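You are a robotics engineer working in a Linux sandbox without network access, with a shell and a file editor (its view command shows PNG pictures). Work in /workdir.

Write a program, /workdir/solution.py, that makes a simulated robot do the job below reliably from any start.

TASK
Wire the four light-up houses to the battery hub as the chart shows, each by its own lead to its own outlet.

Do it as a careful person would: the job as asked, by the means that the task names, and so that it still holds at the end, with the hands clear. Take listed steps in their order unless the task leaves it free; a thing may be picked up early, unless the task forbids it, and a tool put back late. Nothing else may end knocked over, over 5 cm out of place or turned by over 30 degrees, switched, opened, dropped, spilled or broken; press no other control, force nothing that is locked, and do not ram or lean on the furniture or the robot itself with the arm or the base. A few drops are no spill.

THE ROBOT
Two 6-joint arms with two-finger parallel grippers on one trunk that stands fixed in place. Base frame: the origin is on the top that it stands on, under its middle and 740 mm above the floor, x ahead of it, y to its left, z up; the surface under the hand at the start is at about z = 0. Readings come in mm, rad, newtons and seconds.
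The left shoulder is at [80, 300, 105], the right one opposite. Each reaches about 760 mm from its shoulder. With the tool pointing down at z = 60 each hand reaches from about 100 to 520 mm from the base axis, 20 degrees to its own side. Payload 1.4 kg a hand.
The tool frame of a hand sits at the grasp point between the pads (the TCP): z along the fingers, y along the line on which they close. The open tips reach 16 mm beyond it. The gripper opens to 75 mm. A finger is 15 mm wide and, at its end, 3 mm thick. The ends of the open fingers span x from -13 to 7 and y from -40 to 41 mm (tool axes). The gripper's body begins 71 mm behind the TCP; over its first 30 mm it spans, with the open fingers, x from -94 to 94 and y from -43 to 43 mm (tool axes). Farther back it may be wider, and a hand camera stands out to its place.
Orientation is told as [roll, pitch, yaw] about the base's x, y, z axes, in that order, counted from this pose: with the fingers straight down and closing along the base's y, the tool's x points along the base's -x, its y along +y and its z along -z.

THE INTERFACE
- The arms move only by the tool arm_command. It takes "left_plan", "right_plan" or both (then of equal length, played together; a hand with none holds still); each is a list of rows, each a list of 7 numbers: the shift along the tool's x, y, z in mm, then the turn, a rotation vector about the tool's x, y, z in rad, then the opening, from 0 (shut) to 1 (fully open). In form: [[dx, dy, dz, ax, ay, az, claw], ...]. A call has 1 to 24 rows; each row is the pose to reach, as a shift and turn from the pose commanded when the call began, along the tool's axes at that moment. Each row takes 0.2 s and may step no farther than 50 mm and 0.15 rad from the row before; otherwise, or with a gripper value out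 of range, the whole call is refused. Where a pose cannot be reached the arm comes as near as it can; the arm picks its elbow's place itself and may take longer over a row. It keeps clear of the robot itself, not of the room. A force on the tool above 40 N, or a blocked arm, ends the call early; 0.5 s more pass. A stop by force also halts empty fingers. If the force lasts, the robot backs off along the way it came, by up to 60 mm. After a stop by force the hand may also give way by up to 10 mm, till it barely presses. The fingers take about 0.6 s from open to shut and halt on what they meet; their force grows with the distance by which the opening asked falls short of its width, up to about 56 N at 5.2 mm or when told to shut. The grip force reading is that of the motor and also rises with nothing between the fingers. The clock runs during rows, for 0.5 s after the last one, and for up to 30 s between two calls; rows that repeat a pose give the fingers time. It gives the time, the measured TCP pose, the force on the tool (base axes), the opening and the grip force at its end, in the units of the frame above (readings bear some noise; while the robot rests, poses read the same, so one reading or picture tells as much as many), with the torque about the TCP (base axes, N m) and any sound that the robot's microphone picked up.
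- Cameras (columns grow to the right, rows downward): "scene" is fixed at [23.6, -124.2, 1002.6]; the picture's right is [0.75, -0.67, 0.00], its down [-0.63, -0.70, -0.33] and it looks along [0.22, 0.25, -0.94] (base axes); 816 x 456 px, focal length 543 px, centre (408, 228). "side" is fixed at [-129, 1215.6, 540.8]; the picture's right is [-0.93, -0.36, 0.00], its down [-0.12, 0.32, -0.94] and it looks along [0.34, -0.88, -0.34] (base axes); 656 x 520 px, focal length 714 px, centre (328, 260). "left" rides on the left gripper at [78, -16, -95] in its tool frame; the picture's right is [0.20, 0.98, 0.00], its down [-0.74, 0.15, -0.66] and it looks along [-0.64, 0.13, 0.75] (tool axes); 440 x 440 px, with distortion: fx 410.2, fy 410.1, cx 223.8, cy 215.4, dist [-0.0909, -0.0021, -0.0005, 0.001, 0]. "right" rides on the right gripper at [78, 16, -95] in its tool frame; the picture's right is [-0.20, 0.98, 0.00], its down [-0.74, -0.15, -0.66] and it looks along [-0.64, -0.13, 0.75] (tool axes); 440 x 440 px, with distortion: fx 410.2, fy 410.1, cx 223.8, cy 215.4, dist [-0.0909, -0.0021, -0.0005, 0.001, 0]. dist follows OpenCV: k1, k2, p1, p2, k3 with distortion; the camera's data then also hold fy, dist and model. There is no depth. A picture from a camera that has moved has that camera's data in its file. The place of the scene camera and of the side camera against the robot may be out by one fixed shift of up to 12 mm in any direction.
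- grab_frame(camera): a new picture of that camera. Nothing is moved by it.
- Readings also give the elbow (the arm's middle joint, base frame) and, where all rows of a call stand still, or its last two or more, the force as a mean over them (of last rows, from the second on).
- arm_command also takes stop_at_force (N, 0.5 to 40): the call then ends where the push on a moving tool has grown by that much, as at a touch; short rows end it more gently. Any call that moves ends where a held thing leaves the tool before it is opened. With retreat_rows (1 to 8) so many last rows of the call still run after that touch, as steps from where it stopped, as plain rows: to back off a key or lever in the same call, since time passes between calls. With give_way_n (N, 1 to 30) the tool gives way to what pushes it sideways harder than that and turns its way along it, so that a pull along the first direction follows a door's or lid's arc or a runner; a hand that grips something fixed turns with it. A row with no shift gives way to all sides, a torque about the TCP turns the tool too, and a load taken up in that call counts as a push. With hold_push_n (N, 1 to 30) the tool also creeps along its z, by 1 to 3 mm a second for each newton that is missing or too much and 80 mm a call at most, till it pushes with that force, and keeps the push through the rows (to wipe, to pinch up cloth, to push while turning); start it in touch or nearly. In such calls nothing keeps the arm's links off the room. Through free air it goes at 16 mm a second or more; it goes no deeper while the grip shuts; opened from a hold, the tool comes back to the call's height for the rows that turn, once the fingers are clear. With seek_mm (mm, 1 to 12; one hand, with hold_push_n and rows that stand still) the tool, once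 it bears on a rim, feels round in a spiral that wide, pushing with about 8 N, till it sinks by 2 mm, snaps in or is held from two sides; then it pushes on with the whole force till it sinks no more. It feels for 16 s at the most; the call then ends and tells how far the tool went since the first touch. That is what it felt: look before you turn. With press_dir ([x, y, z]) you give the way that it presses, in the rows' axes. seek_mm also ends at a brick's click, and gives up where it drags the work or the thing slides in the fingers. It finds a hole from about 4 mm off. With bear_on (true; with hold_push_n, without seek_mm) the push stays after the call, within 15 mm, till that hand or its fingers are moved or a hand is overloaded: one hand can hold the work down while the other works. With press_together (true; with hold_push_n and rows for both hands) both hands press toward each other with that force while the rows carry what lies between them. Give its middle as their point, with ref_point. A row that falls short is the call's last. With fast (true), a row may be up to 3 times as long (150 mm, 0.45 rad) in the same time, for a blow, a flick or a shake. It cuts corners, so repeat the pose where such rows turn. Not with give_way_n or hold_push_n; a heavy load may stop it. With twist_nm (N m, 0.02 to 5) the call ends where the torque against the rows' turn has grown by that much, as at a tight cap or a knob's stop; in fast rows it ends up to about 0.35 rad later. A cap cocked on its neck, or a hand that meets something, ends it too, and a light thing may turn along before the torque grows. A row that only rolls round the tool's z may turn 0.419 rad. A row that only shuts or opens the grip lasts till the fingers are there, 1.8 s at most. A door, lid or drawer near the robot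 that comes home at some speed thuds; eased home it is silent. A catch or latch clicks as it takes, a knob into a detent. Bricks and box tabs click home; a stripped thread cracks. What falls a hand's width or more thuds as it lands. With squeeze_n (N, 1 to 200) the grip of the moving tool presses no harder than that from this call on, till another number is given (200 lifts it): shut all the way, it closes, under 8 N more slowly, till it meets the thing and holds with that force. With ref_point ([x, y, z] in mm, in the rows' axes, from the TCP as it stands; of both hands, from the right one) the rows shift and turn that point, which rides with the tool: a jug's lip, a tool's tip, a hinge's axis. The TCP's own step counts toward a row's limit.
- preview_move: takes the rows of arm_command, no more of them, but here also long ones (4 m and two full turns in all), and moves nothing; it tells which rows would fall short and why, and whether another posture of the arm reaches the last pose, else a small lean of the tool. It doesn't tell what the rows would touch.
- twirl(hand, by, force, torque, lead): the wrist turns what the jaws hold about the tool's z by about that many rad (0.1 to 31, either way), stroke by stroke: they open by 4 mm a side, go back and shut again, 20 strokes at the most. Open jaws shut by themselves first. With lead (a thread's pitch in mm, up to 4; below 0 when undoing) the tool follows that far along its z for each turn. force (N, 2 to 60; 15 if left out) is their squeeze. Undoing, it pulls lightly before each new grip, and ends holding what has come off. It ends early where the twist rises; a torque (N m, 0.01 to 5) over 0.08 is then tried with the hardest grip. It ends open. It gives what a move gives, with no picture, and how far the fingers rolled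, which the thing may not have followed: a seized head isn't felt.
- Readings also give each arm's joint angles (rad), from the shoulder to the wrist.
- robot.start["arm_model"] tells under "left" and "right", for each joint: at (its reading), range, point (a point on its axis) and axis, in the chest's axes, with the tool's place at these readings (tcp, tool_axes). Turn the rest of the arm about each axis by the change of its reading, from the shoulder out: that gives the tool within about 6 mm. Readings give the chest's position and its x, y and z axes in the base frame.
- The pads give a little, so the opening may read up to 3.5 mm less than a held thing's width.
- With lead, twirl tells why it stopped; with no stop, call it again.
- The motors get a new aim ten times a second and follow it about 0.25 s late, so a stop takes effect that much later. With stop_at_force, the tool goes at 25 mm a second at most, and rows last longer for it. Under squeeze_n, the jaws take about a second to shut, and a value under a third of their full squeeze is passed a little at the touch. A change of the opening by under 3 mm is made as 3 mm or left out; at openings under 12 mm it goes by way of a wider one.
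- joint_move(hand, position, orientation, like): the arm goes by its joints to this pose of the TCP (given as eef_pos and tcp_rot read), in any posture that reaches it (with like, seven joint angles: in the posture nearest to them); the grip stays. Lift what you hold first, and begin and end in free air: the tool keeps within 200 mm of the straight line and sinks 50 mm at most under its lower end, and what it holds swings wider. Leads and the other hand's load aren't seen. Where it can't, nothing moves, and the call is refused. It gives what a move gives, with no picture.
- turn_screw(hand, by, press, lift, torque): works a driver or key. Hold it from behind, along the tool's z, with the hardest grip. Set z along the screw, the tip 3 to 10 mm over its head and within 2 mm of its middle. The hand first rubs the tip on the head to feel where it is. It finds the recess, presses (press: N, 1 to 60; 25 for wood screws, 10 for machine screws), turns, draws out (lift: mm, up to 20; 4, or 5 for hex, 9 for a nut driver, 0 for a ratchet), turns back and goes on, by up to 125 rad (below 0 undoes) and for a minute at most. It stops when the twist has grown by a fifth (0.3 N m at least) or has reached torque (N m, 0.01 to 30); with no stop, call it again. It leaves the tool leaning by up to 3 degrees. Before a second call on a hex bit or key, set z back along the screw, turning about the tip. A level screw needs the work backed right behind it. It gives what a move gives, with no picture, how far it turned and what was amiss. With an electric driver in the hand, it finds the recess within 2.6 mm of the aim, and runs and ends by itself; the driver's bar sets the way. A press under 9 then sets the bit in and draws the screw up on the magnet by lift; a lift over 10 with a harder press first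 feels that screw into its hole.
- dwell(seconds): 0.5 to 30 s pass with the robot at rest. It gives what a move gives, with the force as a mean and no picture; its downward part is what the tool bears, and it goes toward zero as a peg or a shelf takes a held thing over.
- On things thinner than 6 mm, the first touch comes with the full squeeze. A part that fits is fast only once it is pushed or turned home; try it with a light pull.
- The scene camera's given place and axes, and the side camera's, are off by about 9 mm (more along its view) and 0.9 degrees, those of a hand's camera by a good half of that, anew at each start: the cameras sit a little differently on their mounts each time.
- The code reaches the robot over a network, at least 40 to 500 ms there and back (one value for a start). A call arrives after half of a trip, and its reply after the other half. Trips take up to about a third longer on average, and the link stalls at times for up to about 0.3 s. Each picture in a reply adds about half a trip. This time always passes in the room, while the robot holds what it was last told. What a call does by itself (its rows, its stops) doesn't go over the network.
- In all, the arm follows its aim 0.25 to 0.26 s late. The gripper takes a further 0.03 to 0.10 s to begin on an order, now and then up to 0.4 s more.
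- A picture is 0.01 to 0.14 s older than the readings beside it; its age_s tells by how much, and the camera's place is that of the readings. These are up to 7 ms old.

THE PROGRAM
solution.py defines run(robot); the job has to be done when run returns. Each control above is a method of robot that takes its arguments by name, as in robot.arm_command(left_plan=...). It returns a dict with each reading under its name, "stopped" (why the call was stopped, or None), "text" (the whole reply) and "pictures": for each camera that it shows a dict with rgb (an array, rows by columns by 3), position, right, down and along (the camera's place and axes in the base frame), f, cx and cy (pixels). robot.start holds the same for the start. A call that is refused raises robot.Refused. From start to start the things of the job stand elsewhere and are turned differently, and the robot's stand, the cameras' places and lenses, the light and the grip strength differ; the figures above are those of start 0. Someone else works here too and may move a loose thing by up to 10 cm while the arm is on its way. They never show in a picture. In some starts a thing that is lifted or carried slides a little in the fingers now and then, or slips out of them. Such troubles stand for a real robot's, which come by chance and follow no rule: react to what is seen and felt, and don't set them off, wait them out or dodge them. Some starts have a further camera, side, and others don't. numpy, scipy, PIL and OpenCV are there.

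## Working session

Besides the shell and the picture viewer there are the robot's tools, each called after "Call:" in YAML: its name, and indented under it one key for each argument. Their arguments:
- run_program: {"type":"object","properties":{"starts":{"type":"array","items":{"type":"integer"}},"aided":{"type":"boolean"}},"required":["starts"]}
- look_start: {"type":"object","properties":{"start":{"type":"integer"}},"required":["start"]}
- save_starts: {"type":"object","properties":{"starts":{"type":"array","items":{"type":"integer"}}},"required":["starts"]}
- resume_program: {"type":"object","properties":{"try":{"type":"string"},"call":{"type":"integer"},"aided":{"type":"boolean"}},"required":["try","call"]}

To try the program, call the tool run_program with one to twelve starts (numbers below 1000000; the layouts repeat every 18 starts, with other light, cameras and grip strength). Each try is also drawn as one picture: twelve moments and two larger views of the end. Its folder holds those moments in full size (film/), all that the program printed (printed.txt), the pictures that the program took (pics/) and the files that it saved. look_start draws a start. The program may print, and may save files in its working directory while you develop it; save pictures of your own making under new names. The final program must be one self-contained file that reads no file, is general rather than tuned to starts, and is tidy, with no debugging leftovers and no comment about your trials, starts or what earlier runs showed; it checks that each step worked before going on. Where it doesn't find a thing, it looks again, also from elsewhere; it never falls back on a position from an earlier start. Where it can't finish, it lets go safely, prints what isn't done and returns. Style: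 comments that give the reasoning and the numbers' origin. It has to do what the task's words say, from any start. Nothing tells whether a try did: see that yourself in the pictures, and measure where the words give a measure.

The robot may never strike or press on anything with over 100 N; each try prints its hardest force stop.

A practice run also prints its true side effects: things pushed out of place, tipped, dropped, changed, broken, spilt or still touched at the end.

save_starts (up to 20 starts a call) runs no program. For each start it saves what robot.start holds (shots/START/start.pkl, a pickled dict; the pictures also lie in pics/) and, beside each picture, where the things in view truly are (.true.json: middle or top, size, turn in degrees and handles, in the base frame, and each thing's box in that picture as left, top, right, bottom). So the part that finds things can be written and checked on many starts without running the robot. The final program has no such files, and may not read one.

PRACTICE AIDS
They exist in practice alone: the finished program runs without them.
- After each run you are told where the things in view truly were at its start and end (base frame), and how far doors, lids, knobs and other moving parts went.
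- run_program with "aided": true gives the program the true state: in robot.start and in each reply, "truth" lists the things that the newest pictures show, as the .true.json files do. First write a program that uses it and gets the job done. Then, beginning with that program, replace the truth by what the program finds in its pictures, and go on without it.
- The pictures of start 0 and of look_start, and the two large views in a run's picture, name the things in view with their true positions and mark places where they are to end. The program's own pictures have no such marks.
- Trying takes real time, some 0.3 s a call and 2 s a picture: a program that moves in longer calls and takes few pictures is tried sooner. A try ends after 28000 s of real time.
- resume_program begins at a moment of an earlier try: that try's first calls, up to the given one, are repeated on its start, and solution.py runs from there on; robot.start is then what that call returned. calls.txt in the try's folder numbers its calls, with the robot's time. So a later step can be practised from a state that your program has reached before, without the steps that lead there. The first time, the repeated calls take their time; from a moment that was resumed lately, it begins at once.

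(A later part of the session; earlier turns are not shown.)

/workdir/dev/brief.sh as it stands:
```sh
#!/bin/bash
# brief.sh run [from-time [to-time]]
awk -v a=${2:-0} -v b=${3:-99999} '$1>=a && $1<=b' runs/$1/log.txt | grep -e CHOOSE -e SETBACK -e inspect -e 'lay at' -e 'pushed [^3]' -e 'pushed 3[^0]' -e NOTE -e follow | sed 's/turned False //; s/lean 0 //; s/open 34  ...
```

Call:
run_program:
  starts: [26,27,29,31,33,38]

```text
start 26: the program ran to its end; ended at 836 s after 604 calls; force stops 0; side effects: none; picture: runs/025_start26/film.png
truly, at the start (base frame, mm): yellow lead middle [161.0, -213.0, 2.0]; yellow plug middle [200.0, -71.0, 8.0], turned -117.0 degrees; yellow plug middle [234.0, -103.0, 8.0], turned -96.0 degrees; white lead middle [268.0, 216.0, 4.0]; white plug middle [265.0, 67.0, 8.0], turned 43.0 degrees; white plug middle [308.0, 93.0, 8.0], turned -78.0 degrees; red lead middle [336.0, -217.0, 2.0]; red plug middle [327.0, -70.0, 8.0], turned -89.0 degrees; red plug middle [369.0, -89.0, 8.0], turned -105.0 degrees; blue lead middle [289.0, 257.0, 3.0]; blue plug middle [189.0, 146.0, 8.0], turned 41.0 degrees; blue plug middle [237.0, 139.0, 8.0], turned -96.0 degrees; tall turned pedestal middle [405.0, -355.0, 36.0], turned 0.0 degrees; lamp post middle [490.0, -348.0, 41.0], turned 0.0 degrees; short turned pedestal middle [330.0, -365.0, 26.0], turned 0.0 degrees; gold deer middle [410.0, -442.0, 28.0], turned -95.0 degrees
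truly, at the end (base frame, mm): yellow lead middle [310.0, 229.0, 14.0]; yellow plug middle [411.0, 400.0, 32.0], turned -15.0 degrees; yellow plug middle [411.0, 60.0, 32.0], turned 63.0 degrees; white lead middle [339.0, 115.0, 22.0]; white plug middle [411.0, -20.0, 32.0], turned -113.0 degrees; white plug middle [411.0, 299.0, 32.0], turned 150.0 degrees; red lead middle [306.0, 46.0, 12.0]; red plug middle [411.0, 200.0, 32.0], turned 68.0 degrees; red plug middle [411.0, -60.0, 32.0], turned 16.0 degrees; blue lead middle [352.0, -30.0, 24.0]; blue plug middle [411.0, -210.0, 32.0], turned 159.0 degrees; blue plug middle [411.0, 20.0, 32.0], turned -94.0 degrees; checked village house middle [250.0, -532.0, 53.0], turned -91.0 degrees; gingham village house middle [322.0, -532.0, 53.0], turned -94.0 degrees; snow roof middle [252.0, -395.0, 24.0], turned -87.0 degrees; short turned pedestal middle [330.0, -442.0, 26.0], turned 0.0 degrees
blue lead: outlet 2 to the house at y = -209
red lead: outlet 4 to the house at y = 200
white lead: outlet 3 to the house at y = 300
yellow lead: outlet 1 to the house at y = 400
setback: the blue plug is no longer where it was
setback: the yellow plug is no longer where it was
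setback: the fingers do not get down by the yellow plug
setback: the yellow plug needs another grip
setback: no hand can get at the yellow cord
setback: the yellow plug is no longer where it was
all eight plugs are home

start 27: the program ran to its end; ended at 1079 s after 724 calls; force stops 3, the hardest at 54 N; side effects: none; picture: runs/025_start27/film.png
truly, at the start (base frame, mm): yellow lead middle [255.0, -240.0, 2.0]; yellow plug middle [245.0, -93.0, 8.0], turned -98.0 degrees; yellow plug middle [288.0, -112.0, 8.0], turned -76.0 degrees; white lead middle [367.0, 199.0, 2.0]; white plug middle [349.0, 53.0, 8.0], turned -102.0 degrees; white plug middle [392.0, 70.0, 8.0], turned -86.0 degrees; red lead middle [332.0, -154.0, 2.0]; red plug middle [260.0, -28.0, 8.0], turned -74.0 degrees; red plug middle [306.0, -24.0, 8.0], turned -73.0 degrees; blue lead middle [262.0, 245.0, 2.0]; blue plug middle [174.0, 127.0, 8.0], turned -121.0 degrees; blue plug middle [220.0, 120.0, 8.0], turned -124.0 degrees; tall turned pedestal middle [405.0, -355.0, 36.0], turned 0.0 degrees; lamp post middle [490.0, -348.0, 41.0], turned 0.0 degrees; short turned pedestal middle [330.0, -365.0, 26.0], turned 0.0 degrees; gold deer middle [410.0, -442.0, 28.0], turned -95.0 degrees
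truly, at the end (base frame, mm): yellow lead middle [350.0, 240.0, 13.0]; yellow plug middle [411.0, 60.0, 32.0], turned -63.0 degrees; yellow plug middle [411.0, 400.0, 32.0], turned 67.0 degrees; white lead middle [370.0, 175.0, 11.0]; white plug middle [411.0, 300.0, 32.0], turned -164.0 degrees; white plug middle [411.0, -20.0, 32.0], turned 134.0 degrees; red lead middle [356.0, 11.0, 16.0]; red plug middle [411.0, -60.0, 32.0], turned -43.0 degrees; red plug middle [410.0, 200.0, 32.0], turned -54.0 degrees; blue lead middle [335.0, -99.0, 12.0]; blue plug middle [411.0, 20.0, 32.0], turned -96.0 degrees; blue plug middle [411.0, -210.0, 32.0], turned 130.0 degrees; checked village house middle [250.0, -532.0, 53.0], turned -91.0 degrees; gingham village house middle [322.0, -532.0, 53.0], turned -94.0 degrees; snow roof middle [252.0, -395.0, 24.0], turned -87.0 degrees; short turned pedestal middle [330.0, -442.0, 26.0], turned 0.0 degrees
blue lead: outlet 2 to the house at y = -214
red lead: outlet 4 to the house at y = 195
white lead: outlet 3 to the house at y = 296
yellow lead: outlet 1 to the house at y = 396
setback: the yellow plug is no longer where it was
setback: another cord hangs on the yellow plug
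setback: another cord hangs on the yellow plug
setback: another cord hangs on the yellow plug
setback: no hand can get at the yellow cord
setback: a cord holds the yellow plug back
setback: the yellow plug is no longer where it was
setback: the yellow plug is no longer where it was
setback: another cord hangs on the yellow plug
setback: the blue plug is no longer where it was
all eight plugs are home

start 29: the program ran to its end; ended at 962 s after 489 calls; force stops 0; side effects: none; picture: runs/025_start29/film.png
truly, at the start (base frame, mm): yellow lead middle [172.0, -168.0, 2.0]; yellow plug middle [206.0, -25.0, 8.0], turned -115.0 degrees; yellow plug middle [241.0, -56.0, 8.0], turned -94.0 degrees; white lead middle [331.0, 233.0, 2.0]; white plug middle [253.0, 115.0, 8.0], turned -125.0 degrees; white plug middle [298.0, 102.0, 8.0], turned -132.0 degrees; red lead middle [393.0, -182.0, 2.0]; red plug middle [342.0, -43.0, 8.0], turned -73.0 degrees; red plug middle [389.0, -51.0, 8.0], turned -89.0 degrees; blue lead middle [357.0, 312.0, 3.0]; blue plug middle [318.0, 180.0, 8.0], turned 100.0 degrees; blue plug middle [365.0, 176.0, 8.0], turned 106.0 degrees; tall turned pedestal middle [405.0, -306.0, 36.0], turned 0.0 degrees; short turned pedestal middle [330.0, -315.0, 26.0], turned 0.0 degrees; lamp post middle [490.0, -298.0, 41.0], turned 0.0 degrees; gold deer middle [410.0, -392.0, 28.0], turned -95.0 degrees
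truly, at the end (base frame, mm): yellow lead middle [310.0, 272.0, 14.0]; yellow plug middle [411.0, 450.0, 32.0], turned 63.0 degrees; yellow plug middle [411.0, 110.0, 32.0], turned -94.0 degrees; white lead middle [312.0, 167.0, 14.0]; white plug middle [411.0, 350.0, 32.0], turned 138.0 degrees; white plug middle [411.0, 30.0, 32.0], turned 143.0 degrees; red lead middle [326.0, 118.0, 20.0]; red plug middle [411.0, 250.0, 32.0], turned 54.0 degrees; red plug middle [411.0, -10.0, 32.0], turned -59.0 degrees; blue lead middle [333.0, -27.0, 16.0]; blue plug middle [411.0, 70.0, 32.0], turned -72.0 degrees; blue plug middle [411.0, -160.0, 32.0], turned 93.0 degrees; checked village house middle [250.0, -482.0, 53.0], turned -91.0 degrees; gingham village house middle [322.0, -482.0, 53.0], turned -94.0 degrees; short turned pedestal middle [330.0, -392.0, 26.0], turned 0.0 degrees; snow roof middle [252.0, -345.0, 24.0], turned -87.0 degrees
blue lead: outlet 2 to the house at y = -159
red lead: outlet 4 to the house at y = 251
white lead: outlet 3 to the house at y = 352
yellow lead: outlet 1 to the house at y = 453
setback: the blue plug needs another grip
setback: a pose is out of reach
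setback: a pose is out of reach
setback: a pose is out of reach
setback: a pose is out of reach
setback: a pose is out of reach
setback: a pose is out of reach
setback: a pose is out of reach
setback: a pose is out of reach
setback: a pose is out of reach
setback: the blue plug is no longer where it was
setback: the blue plug is no longer where it was
all eight plugs are home

start 31: the program ran to its end; ended at 939 s after 640 calls; force stops 0; side effects: none; picture: runs/025_start31/film.png
truly, at the start (base frame, mm): yellow lead middle [190.0, -245.0, 5.0]; yellow plug middle [198.0, -94.0, 8.0], turned -98.0 degrees; yellow plug middle [209.0, -127.0, 8.0], turned -10.0 degrees; white lead middle [328.0, 181.0, 3.0]; white plug middle [252.0, 62.0, 8.0], turned -127.0 degrees; white plug middle [297.0, 49.0, 8.0], turned -125.0 degrees; red lead middle [236.0, -187.0, 3.0]; red plug middle [290.0, -57.0, 8.0], turned -145.0 degrees; red plug middle [327.0, -86.0, 8.0], turned 119.0 degrees; blue lead middle [304.0, 272.0, 2.0]; blue plug middle [204.0, 164.0, 8.0], turned -127.0 degrees; blue plug middle [249.0, 152.0, 8.0], turned -131.0 degrees; tall turned pedestal middle [405.0, -355.0, 36.0], turned 0.0 degrees; lamp post middle [490.0, -348.0, 41.0], turned 0.0 degrees; short turned pedestal middle [330.0, -365.0, 26.0], turned 0.0 degrees; gold deer middle [410.0, -442.0, 28.0], turned -95.0 degrees
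truly, at the end (base frame, mm): yellow lead middle [348.0, 199.0, 18.0]; yellow plug middle [411.0, 60.0, 32.0], turned -97.0 degrees; yellow plug middle [411.0, 400.0, 32.0], turned -89.0 degrees; white lead middle [326.0, 133.0, 13.0]; white plug middle [411.0, -20.0, 32.0], turned -145.0 degrees; white plug middle [411.0, 300.0, 32.0], turned 150.0 degrees; red lead middle [336.0, 63.0, 18.0]; red plug middle [411.0, 200.0, 32.0], turned 48.0 degrees; red plug middle [411.0, -60.0, 32.0], turned -78.0 degrees; blue lead middle [337.0, -45.0, 11.0]; blue plug middle [411.0, 20.0, 32.0], turned -62.0 degrees; blue plug middle [411.0, -210.0, 32.0], turned 116.0 degrees; checked village house middle [250.0, -532.0, 53.0], turned -91.0 degrees; gingham village house middle [322.0, -532.0, 53.0], turned -94.0 degrees; snow roof middle [252.0, -395.0, 24.0], turned -87.0 degrees; short turned pedestal middle [330.0, -442.0, 26.0], turned 0.0 degrees
blue lead: outlet 2 to the house at y = -213
red lead: outlet 4 to the house at y = 198
white lead: outlet 3 to the house at y = 299
yellow lead: outlet 1 to the house at y = 399
setback: the white plug is no longer where it was
setback: the white plug is no longer where it was
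setback: the white plug is no longer where it was
setback: the white plug is no longer where it was
setback: the yellow plug is no longer where it was
setback: the blue plug needs another grip
setback: the fingers do not get down by the blue plug
all eight plugs are home

start 33: the program ran to its end; ended at 785 s after 594 calls; force stops 0; side effects: none; picture: runs/025_start33/film.png
truly, at the start (base frame, mm): yellow lead middle [165.0, -121.0, 2.0]; yellow plug middle [194.0, 24.0, 8.0], turned -113.0 degrees; yellow plug middle [230.0, -6.0, 8.0], turned -92.0 degrees; white lead middle [324.0, 324.0, 4.0]; white plug middle [322.0, 172.0, 8.0], turned 8.0 degrees; white plug middle [376.0, 204.0, 8.0], turned -36.0 degrees; red lead middle [287.0, -198.0, 2.0]; red plug middle [363.0, -71.0, 8.0], turned -123.0 degrees; red plug middle [387.0, -111.0, 8.0], turned -140.0 degrees; blue lead middle [277.0, 240.0, 3.0]; blue plug middle [247.0, 95.0, 8.0], turned -151.0 degrees; blue plug middle [292.0, 110.0, 8.0], turned -161.0 degrees; tall turned pedestal middle [405.0, -355.0, 36.0], turned 0.0 degrees; lamp post middle [490.0, -348.0, 41.0], turned 0.0 degrees; short turned pedestal middle [330.0, -365.0, 26.0], turned 0.0 degrees; gold deer middle [410.0, -442.0, 28.0], turned -95.0 degrees
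truly, at the end (base frame, mm): yellow lead middle [308.0, 229.0, 11.0]; yellow plug middle [411.0, 400.0, 32.0], turned -11.0 degrees; yellow plug middle [411.0, 60.0, 32.0], turned -84.0 degrees; white lead middle [319.0, 107.0, 11.0]; white plug middle [411.0, -20.0, 32.0], turned 105.0 degrees; white plug middle [411.0, 300.0, 32.0], turned -147.0 degrees; red lead middle [317.0, 73.0, 15.0]; red plug middle [411.0, -60.0, 32.0], turned 46.0 degrees; red plug middle [411.0, 200.0, 32.0], turned 40.0 degrees; blue lead middle [325.0, -79.0, 15.0]; blue plug middle [411.0, 20.0, 32.0], turned -98.0 degrees; blue plug middle [411.0, -210.0, 32.0], turned 89.0 degrees; checked village house middle [250.0, -532.0, 53.0], turned -91.0 degrees; gingham village house middle [322.0, -532.0, 53.0], turned -94.0 degrees; snow roof middle [252.0, -395.0, 24.0], turned -87.0 degrees; short turned pedestal middle [330.0, -442.0, 26.0], turned 0.0 degrees
blue lead: outlet 2 to the house at y = -205
red lead: outlet 4 to the house at y = 204
white lead: outlet 3 to the house at y = 304
yellow lead: outlet 1 to the house at y = 405
setback: the blue plug is no longer where it was
setback: the blue plug needs another grip
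setback: the blue plug is no longer where it was
all eight plugs are home

start 38: the program ran to its end; ended at 911 s after 521 calls; force stops 0; side effects: none; picture: runs/025_start38/film.png
truly, at the start (base frame, mm): yellow lead middle [158.0, -63.0, 2.0]; yellow plug middle [178.0, 84.0, 8.0], turned -109.0 degrees; yellow plug middle [215.0, 56.0, 8.0], turned -88.0 degrees; white lead middle [370.0, 280.0, 3.0]; white plug middle [306.0, 155.0, 8.0], turned -119.0 degrees; white plug middle [352.0, 148.0, 8.0], turned -108.0 degrees; red lead middle [298.0, -97.0, 2.0]; red plug middle [326.0, 48.0, 8.0], turned -104.0 degrees; red plug middle [363.0, 18.0, 8.0], turned -120.0 degrees; blue lead middle [372.0, 378.0, 2.0]; blue plug middle [340.0, 234.0, 8.0], turned -99.0 degrees; blue plug middle [385.0, 247.0, 8.0], turned -102.0 degrees; tall turned pedestal middle [405.0, -305.0, 36.0], turned 0.0 degrees; short turned pedestal middle [330.0, -315.0, 26.0], turned 0.0 degrees; lamp post middle [490.0, -298.0, 41.0], turned 0.0 degrees; gold deer middle [410.0, -392.0, 28.0], turned -95.0 degrees
truly, at the end (base frame, mm): yellow lead middle [307.0, 278.0, 10.0]; yellow plug middle [411.0, 450.0, 32.0], turned 86.0 degrees; yellow plug middle [411.0, 110.0, 32.0], turned -52.0 degrees; white lead middle [346.0, 154.0, 12.0]; white plug middle [411.0, 30.0, 32.0], turned 106.0 degrees; white plug middle [411.0, 350.0, 32.0], turned -143.0 degrees; red lead middle [318.0, 109.0, 19.0]; red plug middle [411.0, 250.0, 32.0], turned 54.0 degrees; red plug middle [411.0, -10.0, 32.0], turned -96.0 degrees; blue lead middle [344.0, -15.0, 16.0]; blue plug middle [411.0, 70.0, 32.0], turned -132.0 degrees; blue plug middle [411.0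, -160.0, 32.0], turned -91.0 degrees; checked village house middle [250.0, -482.0, 53.0], turned -91.0 degrees; gingham village house middle [322.0, -482.0, 53.0], turned -94.0 degrees; short turned pedestal middle [330.0, -392.0, 26.0], turned 0.0 degrees; snow roof middle [252.0, -345.0, 24.0], turned -87.0 degrees
blue lead: outlet 2 to the house at y = -165
red lead: outlet 4 to the house at y = 246
white lead: outlet 3 to the house at y = 347
yellow lead: outlet 1 to the house at y = 448
setback: the white plug is no longer where it was
setback: the red plug needs another grip
setback: the red plug is no longer where it was
all eight plugs are home
```

```bash
cd /workdir; cp -r parts old/parts_025
dev/brief.sh 025_start27 90 | cut -c1-125; grep -v -e "s arm_command$" -e "grab_frame$" runs/025_start27/calls.txt | head -20
```

```text
 90 v16 NOTE orders [('wryb', 4.4), ('wyrb', 4.4), ('rybw', 8.3), ('yrbw', 8.3)]
 90 v16 CHOOSE blue [226. 117. 9] -119 left None 4.3
 104 v21 lay at [200. 200. 7.5] -103
 118 v23 CHOOSE red [311. -33. 8] 113 right None 4.0
 146 v29 lay at [200. -120. 7.5] 103
 160 v31 CHOOSE white [350. 46. 9] -90 left its house 1.2
 216 v45 inspect white its house [-0.1 -0. 0. ] [-0. -0.4 0.2] support 0.99 91 inside 1.0
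 216 v45 CHOOSE white [398. 63. 8] -90 left lean 0.15 open 26 outlet 3 1.8
 261 v59 inspect white outlet 3 [-0.7 -0.1 0.2] [-1. -0.8 0.2] support 1.0 88 inside 1.0
 261 v59 NOTE orders [('ryb', 0.4), ('yrb', 0.4), ('ybr', 8.3), ('rby', 10.3)]
 261 v59 CHOOSE red [264. -35. 9] 114 right outlet 4 1.8
 322 v77 inspect red outlet 4 [0.4 0. 0. ] [0.4 0.3 0.2] support 1.0 109 inside 1.0
 322 v77 CHOOSE red [193. -117. 8] 131 right None 4.6
 344 v83 lay at [240. -20. 7.5] 0
 372 v86 CHOOSE red [231. -24. 11] 54 right None 4.3
 378 v87 NOTE cords [11. 12] landing 0
 390 v92 lay at [240. -20. 7.5] 0
 402 v94 CHOOSE red [239. -24. 9] 32 left its house 3.5
 416 v95 NOTE cords [10. 11] landing -5
 459 v111 inspect red its house [1.5 0.2 -0.2] [1. 0.6 0.3] support 1.0 83 inside 1.0
 459 v111 NOTE orders [('yb', 0.0), ('by', 6.7)]
 459 v111 CHOOSE yellow [285. -113. 9] 88 right outlet 1 2.2
 470 v112 SETBACK the yellow plug is no longer where it was
 470 v112 CHOOSE yellow [283. -72. 8] 83 right open 26 outlet 1 2.4
 473 v113 NOTE cords [-9. -8. -7. -6. -5. 11. -10. -9. -8. -7. -6. -5. -9. -8. -7. -6. -5] landing 10
 487 v119 SETBACK another cord hangs on the yellow plug
 487 v119 lay at [220. -80. 7.5] 86
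 500 v121 CHOOSE yellow [291. -64. 8] 71 right outlet 1 2.1
 522 v130 SETBACK another cord hangs on the yellow plug
 522 v130 lay at [320. -120. 7.5] 69
 535 v132 CHOOSE yellow [329. -122. 7] 55 right outlet 1 1.9
 561 v146 SETBACK another cord hangs on the yellow plug
 561 v146 lay at [320. -120. 7.5] 52
 574 v148 SETBACK in look the right arm was held up: stopped in row 6 (right hand): the force on the tool passed its limit at
 578 v148 SETBACK in look the right arm was held up: stopped in row 5 (right hand): the force on the tool passed its limit at
 578 v148 SETBACK no hand can get at the yellow cord
 578 v148 CHOOSE yellow [322. -119. 6] 51 right lean 0.15 open 26 outlet 1 2.9
 580 v149 NOTE cords [11. 12] landing 0
 604 v157 SETBACK a cord holds the yellow plug back
 604 v157 lay at [320. -140. 7.5] 52
 618 v159 CHOOSE yellow [194. -92. 9] 104 right outlet 1 3.0
 626 v160 SETBACK the yellow plug is no longer where it was
 626 v160 CHOOSE yellow [315. -121. 6] 35 right open 26 outlet 1 3.0
 691 v184 inspect yellow outlet 1 [0.1 0.3 0.2] [0.3 -0.3 -0.7] support 1.0 110 inside 1.0
 691 v184 CHOOSE yellow [158. -68. 8] 107 right None 4.8
 700 v185 SETBACK the yellow plug is no longer where it was
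 700 v185 CHOOSE yellow [138. -51. 9] -167 left its house 3.3
 732 v192 SETBACK another cord hangs on the yellow plug
 732 v192 lay at [180. -80. 7.5] -103
 743 v194 CHOOSE yellow [180. -78. 13] -119 left its house 4.1
 793 v213 inspect yellow its house [1.3 -0.1 -0.4] [0.8 0.7 1. ] support 1.0 89 inside 1.0
 797 v214 NOTE orders [('b', 0.0)]
 797 v214 CHOOSE blue [183. 126. 11] -122 left outlet 2 2.6
 844 v226 inspect blue outlet 2 [0.5 -0. 0.2] [-0.3 0.4 -0.3] support 1.0 90 inside 1.0
 844 v226 CHOOSE blue [182. 180. 10] -136 left None 4.7
 856 v227 SETBACK the blue plug is no longer where it was
 856 v227 CHOOSE blue [141. 132. 11] 156 right its house 3.1
 929 v249 inspect blue its house [0.6 -0.2 -0.2] [-1.8 -0.1 -0. ] support 0.96 108 inside 1.0
 932 v250 inspect blue its house [-0. -0.2 -0.3] [-3.2 0.2 -0.5] support 1.0 82 inside 1.0
 935 v251 inspect blue outlet 2 [0.2 -0.1 0.2] [0.2 0.7 0.2] support 1.0 78 inside 1.0
 935 v251 inspect red outlet 4 [-3.2 0.4 -0.4] [1.7 -0.2 -0.6] support 0.17 77 inside 0.0
 935 v251 inspect white outlet 3 [-0.2 0.3 -0. ] [0.1 -0.2 -0.5] support 1.0 77 inside 1.0
 935 v251 inspect yellow outlet 1 [0.1 0.2 0.4] [-0.8 -0.4 -1. ] support 1.0 82 inside 1.0
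 947 v255 NOTE orders [('r', 0.0)]
 947 v255 CHOOSE red [301. -178. 7] -120 right tilt 0.3 turned True None 4.3
 959 v260 lay at [180. 0. 7.5] -103
 983 v265 CHOOSE red [166. -12. 10] -163 left outlet 4 3.1
 1001 v266 NOTE cords [11. 12] landing 0
 1049 v281 inspect red outlet 4 [0.3 0. 0.2] [-0.4 0.3 -0.2] support 1.0 88 inside 1.0
 1058 v282 inspect blue its house [0. -0.2 -0.3] [-3. 0.2 -0.6] support 1.0 81 inside 1.0
 1061 v283 inspect blue outlet 2 [-0.1 -0.3 0.3] [0.1 0.4 0.4] support 1.0 78 inside 1.0
 1061 v283 inspect red outlet 4 [0.4 -0.2 0.2] [1.8 0.8 0.4] support 1.0 76 inside 1.0
 1061 v283 inspect white outlet 3 [-0.3 0.2 0. ] [0.3 -0.4 -0.5] support 1.0 77 inside 1.0
 1061 v283 inspect yellow outlet 1 [-0.1 0.2 0.4] [-0.6 -0.5 -1. ] support 1.0 82 inside 1.0
 1070 v284 inspect red its house [-0.6 0.7 -0.2] [0.7 0.6 -0.8] support 1.0 83 inside 1.0
 1073 v285 inspect white its house [-0.3 -0.1 -0.3] [0.2 0.6 0.7] support 1.0 84 inside 1.0
 1076 v286 inspect yellow its house [-0.1 -0.2 -0.1] [2. 0. 1.1] support 1.0 83 inside 1.0
```

```bash
cd /workdir && grep -n -B12 -m1 "out of reach" runs/025_start29/log.txt | cut -c1-150; grep -A7 "out of reach" runs/025_start29/log.txt | tail -24 | cut -c1-150
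```

```text
292-  581 v118    tip [-41.6  -0.8   9.2] [-0.8  0.1 -0. ]
293-  584 v119     sight [432.5  51.3   1.3] [0.4 0.2 0.3] 0.97 287
294-  584 v119    tip [-18.7  -0.2   0.1] [-0.2 -0.1  0.2]
295-  587 v120     sight [432.9  51.2   1.5] [0.2 0.1 0.4] 0.96 258
296-  587 v120    tip [-5.9  0.3  0.8] [-0.1 -0.1  0. ]
297-  589 v121     sight [432.6  51.    1.5] [0.4 0.  0.4] 0.98 256
298-  589 v121    tip [-5.6  0.1  0.6] [-0.1  0.1  0.2]
299-  594 v122     sight [435.5  51.5   1.8] [0.4 -0.2 -0. ] 0.99 240
300-  594 v122    tip [4.8 0.1 0. ] [-0.1  0.   0.4]
301-  599 v122    pushed 30
302-  599 v123     sight [433.9  51.1   1.9] [0.3 0.  0.1] 0.99 242
303-  599 v123    tip [10.6  0.1 -0. ] [0.1 -0.2  0.6]
304:  605 v123 SETBACK a pose is out of reach
  605 v123 SETBACK a pose is out of reach
  608 v123 SETBACK a pose is out of reach
  612 v123 SETBACK a pose is out of reach
  615 v123 SETBACK a pose is out of reach
  618 v123 SETBACK a pose is out of reach
  622 v123 SETBACK a pose is out of reach
  626 v123 SETBACK a pose is out of reach
  629 v123 SETBACK a pose is out of reach
  633 v123 SETBACK a pose is out of reach
  641 v123   travel right 2 legs to [250. -470.  200] miss [0.  -0.  -0.7]
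  645 v123   travel left 1 legs to [394. 111.  87] miss [-0.6  0.4 -1.9]
  645 v124     sight [430.6  50.8   0.1] [0.1 0.6 0.3] 1.0 211
  645 v124   inspect yellow outlet 1 [0.3 -0.   0.3] [-0.9 -0.4 -0.3] support 1.0 89 inside 1.0
  645 v124 CHOOSE yellow [211. -22.   5] 70 right tilt 0.5 turned False lean 0 open 34 None 4.7
  651 v124   travel left 1 legs to [250. 470. 200] miss [-1.2 -0.  -0.4]
  659 v124   travel right 2 legs to [203. -43.  61] miss [0.2 -0.9 -0.1]
```

```bash
cd /workdir && wc -l parts/*.py && cat parts/a_head.py parts/e_arm.py
```

```text
    68 parts/a_head.py
   300 parts/b_view.py
   189 parts/c_shapes.py
   174 parts/d_find.py
   242 parts/e_arm.py
   288 parts/f_room.py
   155 parts/g_survey.py
   574 parts/h_job.py
  1990 total
"""Wires the four light-up houses to the battery hub as the chart shows.

Lengths are in mm, angles in rad, forces in N; places are in the base frame
unless a comment says otherwise.
"""
import contextlib
import copy
import functools
import itertools

import cv2
import numpy as np
from scipy.ndimage import gaussian_filter1d
from scipy.spatial.transform import Rotation

# ---------------------------------------------------------------- geometry

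X, Y, Z = np.eye(3)
TOOL_DOWN = np.diag([-1.0, 1.0, -1.0])      # tool axes at roll = pitch = yaw = 0


def rot(vector):
    return cv2.Rodrigues(np.asarray(vector, float))[0]


def rotvec(matrix):
    return Rotation.from_matrix(matrix).as_rotvec()


def norm(vector):
    return float(np.linalg.norm(vector))


def wrap(angle):
    return (angle + np.pi) % (2 * np.pi) - np.pi


class Pose:
    """A place p and axes R (columns); a @ b chains two poses."""

    def __init__(self, p=(0, 0, 0), R=None):
        self.p = np.array(p, float)
        self.R = np.eye(3) if R is None else np.array(R, float)

    def __matmul__(self, other):
        return Pose(self.p + self.R @ other.p, self.R @ other.R)

    def inv(self):
        return Pose(-self.R.T @ self.p, self.R.T)

    def at(self, points):
        return np.asarray(points, float) @ self.R.T + self.p

    def moved(self, shift):
        return Pose(self.p + shift, self.R)

    def toward(self, other, part):
        return Pose(self.p + part * (other.p - self.p),
                    rot(part * rotvec(other.R @ self.R.T)) @ self.R)

    @property
    def heading(self):
        return float(np.arctan2(self.R[1, 0], self.R[0, 0]))


def level(p, heading):
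    return Pose(p, rot(Z * heading))


# ---------------------------------------------------------------- the arms

class Trouble(Exception):
    """A step did not work; it may be tried again."""


def hand_pose(p, heading, tilt):
    """The fingers point down and, by tilt, ahead; the camera is behind them."""
    return Pose(p, rot(Z * heading) @ rot(-Y * tilt) @ TOOL_DOWN)


class Kinematics:
    """The six real joints of an arm (the model's third is a dummy)."""
    USED = [0, 1, 3, 4, 5, 6]

    def __init__(self, start, side):
        model = start["arm_model"][side]
        chest = Pose(start["chest position"], Rotation.from_matrix(np.array(start["chest axes"]).T).as_matrix())
        self.home, self.range = (np.array(model[k])[self.USED] for k in ("at", "range"))
        self.points = chest.at(np.array(model["point"])[self.USED])
        self.axes = np.array(model["axis"])[self.USED] @ chest.R.T
        self.axes /= np.linalg.norm(self.axes, axis=1, keepdims=True)
        self.tool = chest @ Pose(model["tcp"], Rotation.from_matrix(np.array(model["tool_axes"]).T).as_matrix())
        self.base = self.points[0] * [1, 1, 0]
        self.range[0, 1] = 1.42     # swung farther inward, the arm meets the pole between the bases

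    def corrected(self, errors):
        """The arm as it truly is, if its joints read short by the first six errors
        and it stands shifted by the last three."""
        true = copy.copy(self)
        true.home, true.points, true.tool = self.home - errors[:6], self.points + errors[6:], self.tool.moved(errors[6:])
        return true

    def bearing(self, point):
        return float(np.arctan2(point[1] - self.base[1], point[0] - self.base[0]))

    def forward(self, q):
        """The tool's pose and its Jacobian."""
        link, points, axes = Pose(), [], []
        for point, axis, angle in zip(self.points, self.axes, q - self.home):
            points.append(link.at(point))
            axes.append(link.R @ axis)
            turn = rot(axis * angle)
            link = link @ Pose(point - turn @ point, turn)
        tool = link @ self.tool
        return tool, np.vstack([np.cross(axes, tool.p - np.array(points)).T, np.array(axes).T])

    def solve(self, goal, q=None):
        """Joint angles for a pose, and how far (rad) they keep from the joints'
        ends and from a stretched elbow; below 0 if it is out of reach."""
        if q is None:
            q = self.home.copy()
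            q[0] += (self.bearing(goal.p) - self.bearing(self.tool.p)) * self.axes[0, 2]
            q[5] += wrap(np.arctan2(-goal.R[0, 1], goal.R[1, 1]) - self.bearing(goal.p)) * self.axes[5, 2]
        for _ in range(16):
            tool, jacobian = self.forward(q)
            miss = np.r_[(goal.p - tool.p) / 200, rotvec(goal.R @ tool.R.T)]
            if abs(miss).max() < 5e-5:
                # The elbow is straight at 0.24 rad.
                return q, min((q - self.range[:, 0]).min(), (self.range[:, 1] - q).min(), q[2] - 0.45)
            jacobian[:3] /= 200
            step = np.linalg.solve(jacobian.T @ jacobian + 2e-4 * np.eye(6), jacobian.T @ miss)
            q = q + step * min(1, 0.4 / (abs(step).max() + 1e-9))
        return q, -1.0

    def route(self, start, q, goal, speed):
        """Joint angles row by row, easing in and out. The TCP goes straight; the
        hand turns as its joints would, so never through the roll's dead sector."""
        end, room = self.solve(goal, q if norm(rotvec(goal.R @ start.R.T)) < 0.5 else None)
        if room < 0.02:
            raise Trouble("a pose is out of reach")
        # A radian counts as the 250 mm from the wrist to the fingertips.
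        length = max(norm(goal.p - start.p), 250 * abs(end - q).max())
        count = int(np.ceil(max(1.5 * length / (0.2 * speed), 0.55 * length ** 0.5, 1)))
        route = [q]
        for share in (1 - np.cos(np.pi * np.arange(1, count + 1) / count)) / 2:
            between = q + share * (end - q)
            step, room = self.solve(Pose(start.toward(goal, share).p, self.forward(between)[0].R), between)
            if room < 0 and share > 0.2:
                raise Trouble("the way is out of reach")
            route.append(step if room >= 0 else between)
        return np.array(route)


class Arm:
    """Moves one arm. Its joints are springs with dry friction: each stops short
    of its aim, so the aim is led by that slack. Rows count from the pose last
    commanded, which a stop changes untold; so that pose is learnt from where the
    joints come to rest."""
    # Measured by turning each joint to and fro, and by pressing on a plinth.
    SAG = np.array([0, -2, -2.4, -0.8, 0.6, 0.2]) / 1000
    SLACK = np.array([7.1, 15.7, 19, 15.2, 15.3, 14.4]) / 1000
    SCATTER = 0.0035
    STIFFNESS = np.array([80, 80, 80, 10, 10, 10]) * 1000.0     # N mm / rad

    def __init__(self, robot, side):
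        self.robot, self.side = robot, side
        self.told = self.kin = Kinematics(robot.start, side)        # as it reads, and as it truly is
        self.take(robot.start)
        self.aim = self.read            # the pose last commanded
        self.doubt = self.SLACK ** 2    # the variance of its joint angles
        self.opening = 75.0             # the opening last commanded
        self.mount = self.read.inv() @ camera_pose(robot.start["pictures"][side])
        self.eye = find_camera(robot.start["pictures"][side], self.mount, self.width)

    @property
    def pose(self):
        return self.kin.forward(self.q)[0]

    def find_camera(self):
        self.eye = find_camera(self.robot.grab_frame(camera=self.side)["pictures"][self.side], self.mount, self.width)

    def take(self, reading):
        place, turn, joints, self.width = (reading[f"{self.side}_{name}"] for name in
                                           ("eef_pos", "tcp_rot", "joint angles", "grip_width"))
        self.read = Pose(place, Rotation.from_euler("xyz", turn).as_matrix() @ TOOL_DOWN)
        self.q = self.told.solve(self.read, np.array(joints)[self.told.USED])[0]

    def send(self, aims, **options):
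        """One call. Gives why it ended early, if it did."""
        steps = [self.aim.inv() @ aim for aim in aims]
        plan = [[float(v) for v in (*s.p, *rotvec(s.R), self.opening / 75)] for s in steps]
        try:
            reading = self.robot.arm_command(**{f"{self.side}_plan": plan}, **options)
        except self.robot.Refused as refusal:
            raise Trouble(f"a move was refused: {refusal}") from None
        self.take(reading)
        self.aim = aims[-1]
        short = next((reading[k] for k in reading if k.startswith(f"{self.side} hand")), None)
        if reading["stopped"] or short:
            self.aim, self.doubt = self.read, (2 * self.SLACK) ** 2
        return reading["stopped"], short

    def play(self, aims, opening=None, **options):
        """Sends these aims as rows, with more between where a step is too long."""
        def steps(a, b):
            count = int(max(norm(b.p - a.p) / 48, norm(rotvec(b.R @ a.R.T)) / 0.14)) + 1
            return [a.toward(b, (k + 1) / count) for k in range(count)]

        self.opening = self.opening if opening is None else opening
        rows = [row for a, b in zip([self.aim] + aims, aims) for row in steps(a, b)]
        for first in range(0, len(rows), 24):
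            before = self.aim
            stopped, short = self.send(rows[first:first + 24], **options)
            if short:       # at the edge of what the robot allows, the next small move would fall short too
                self.send(steps(self.aim, before)[:1] * 3)
            if stopped or short:
                raise Trouble(f"the {self.side} arm was held up: {stopped or short}")

    def fingers(self, opening, **options):
        self.play([self.aim] * 5, opening, **options)

    def slack(self, q):
        """The shoulder's friction grows with its load, as the arm leans out."""
        return self.SLACK + [0, 0.019 * (q[1] + 0.08), 0, 0, 0, 0]

    def lead(self, q, turn):
        """How far ahead to aim each joint for this turn; a joint that is to stay
        is aimed at the middle of its slack, where it does not creep."""
        return self.SAG + np.sign(turn) * (abs(turn) > 0.0008) * self.slack(q) * (0.87 + 0.15 * ramp(abs(turn), 0, 0.02))

    def move(self, goal, speed=200, opening=None, learn=True):
        route = self.kin.route(self.pose, self.q, goal, speed)
        turns = [route[min(k + 2, len(route) - 1)] - route[max(k - 3, 0)] for k in range(1, len(route))]
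        if norm(route[-1] - route[0]) < 0.15:
            turns = [route[-1] - route[0]] * len(turns)
        low, high = self.kin.range.T
        aims = [np.clip(q + self.lead(q, turn), low + 0.01, high - 0.01) for q, turn in zip(route[1:], turns)]
        self.play([self.told.forward(q)[0] for q in aims + aims[-1:]], opening)
        if learn:
            # A Kalman step for each joint; one that was to stay may rest anywhere in its slack.
            noise = np.where(abs(turns[-1]) > 0.0008, self.SCATTER, 0.6 * self.slack(self.q)) ** 2
            self.doubt = self.doubt + (self.SCATTER / 3) ** 2
            gain = self.doubt / (self.doubt + noise)
            self.aim = self.told.forward(aims[-1] + gain * (self.q + self.lead(self.q, turns[-1]) - aims[-1]))[0]
            self.doubt = (1 - gain) * self.doubt

    def bent(self, goal, force, point, since):
        """The aim at which the soft joints, coming from the angles since, put the
        hand at the goal and press with this force at this point."""
        q = self.kin.solve(goal, self.q)[0]
        load = self.kin.forward(q)[1].T @ np.r_[force, np.cross(point - goal.p, force)]
        return self.told.forward(q + load / self.STIFFNESS + self.lead(q, q - since))[0]

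    def look(self):
        """A picture from this hand; it also tells where the hand has crept to."""
        picture = self.robot.grab_frame(camera=self.side)["pictures"][self.side]
        self.read = camera_pose(picture) @ self.mount.inv()
        self.q = self.told.solve(self.read, self.q)[0]
        tool = self.pose
        whole = View(picture, tool @ self.eye)
        view = whole.hiding([tool.at(part) for part in finger_parts(self.width) + [FINGER_RAILS]], 2)
        view.arm, view.q, view.tool, view.whole = self, self.q, tool, whole
        return view

    def place(self, view):
        """Moves one of its views to where it is now thought to have been taken."""
        view.tool = self.kin.forward(view.q)[0]
        view.pose = view.whole.pose = view.tool @ self.eye


class Calibration:
    """The joints read off by fixed angles and each arm by a fixed shift, which adds
    up to centimetres. Least squares finds these errors and the fixtures' places
    together: a fixture stands level, and in one place from wherever it is seen."""
    ARM_DOUBT = [0.02] * 3 + [0.06] * 3 + [9] * 3
    # What such errors leave unexplained in a sighting: the links' flex, the camera's mount.
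    NOISE = spread_of([1.5] * 3 + [0.008] * 3)

    def __init__(self, arms):
        self.arms, self.fixtures, self.sightings = arms, [], []
        self.state = np.zeros(18)       # nine errors an arm, then x, y and heading of each fixture

    def learn(self, view, fixture, fit):
        if fixture not in self.fixtures:
            self.fixtures.append(fixture)
            self.state = np.r_[self.state, fit.pose.p[:2], fit.pose.heading]
        self.sightings.append((view.arm, view.q, fixture, view.tool.inv() @ fit.pose, np.linalg.inv(fit.spread + self.NOISE)))
        prior = np.r_[np.tile(self.ARM_DOUBT, 2) ** -2.0, np.zeros(len(self.state) - 18)]
        self.apply()
        for _ in range(4):
            info, pull = np.diag(prior), -prior * self.state
            for arm, q, fixture, relative, weight in self.sightings:
                tool, jacobian = arm.kin.forward(q)
                seen = tool @ relative
                miss = np.r_[fixture.pose.p - seen.p, rotvec(fixture.pose.R @ seen.R.T)]
                a, f = 9 * self.arms.index(arm), 18 + 3 * self.fixtures.index(fixture)
                gain = np.zeros((6, len(self.state)))
                gain[:, a:a + 6] = jacobian
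                gain[:3, a:a + 9] += np.c_[np.cross(jacobian[3:].T, seen.p - tool.p).T, np.eye(3)]
                gain[[0, 1, 5], [f, f + 1, f + 2]] = -1
                weighted = gain.T @ weight / (1 + miss @ weight @ miss / 20)       # wild sightings count little
                info, pull = info + weighted @ gain, pull + weighted @ miss
            self.state = self.state + np.linalg.solve(info, pull)
            self.apply()

    def apply(self):
        for arm, errors in zip(self.arms, self.state[:18].reshape(2, 9)):
            arm.kin = arm.told.corrected(errors)
        for fixture, (x, y, heading) in zip(self.fixtures, self.state[18:].reshape(-1, 3)):
            fixture.pose = level([x, y, 0], heading)
```

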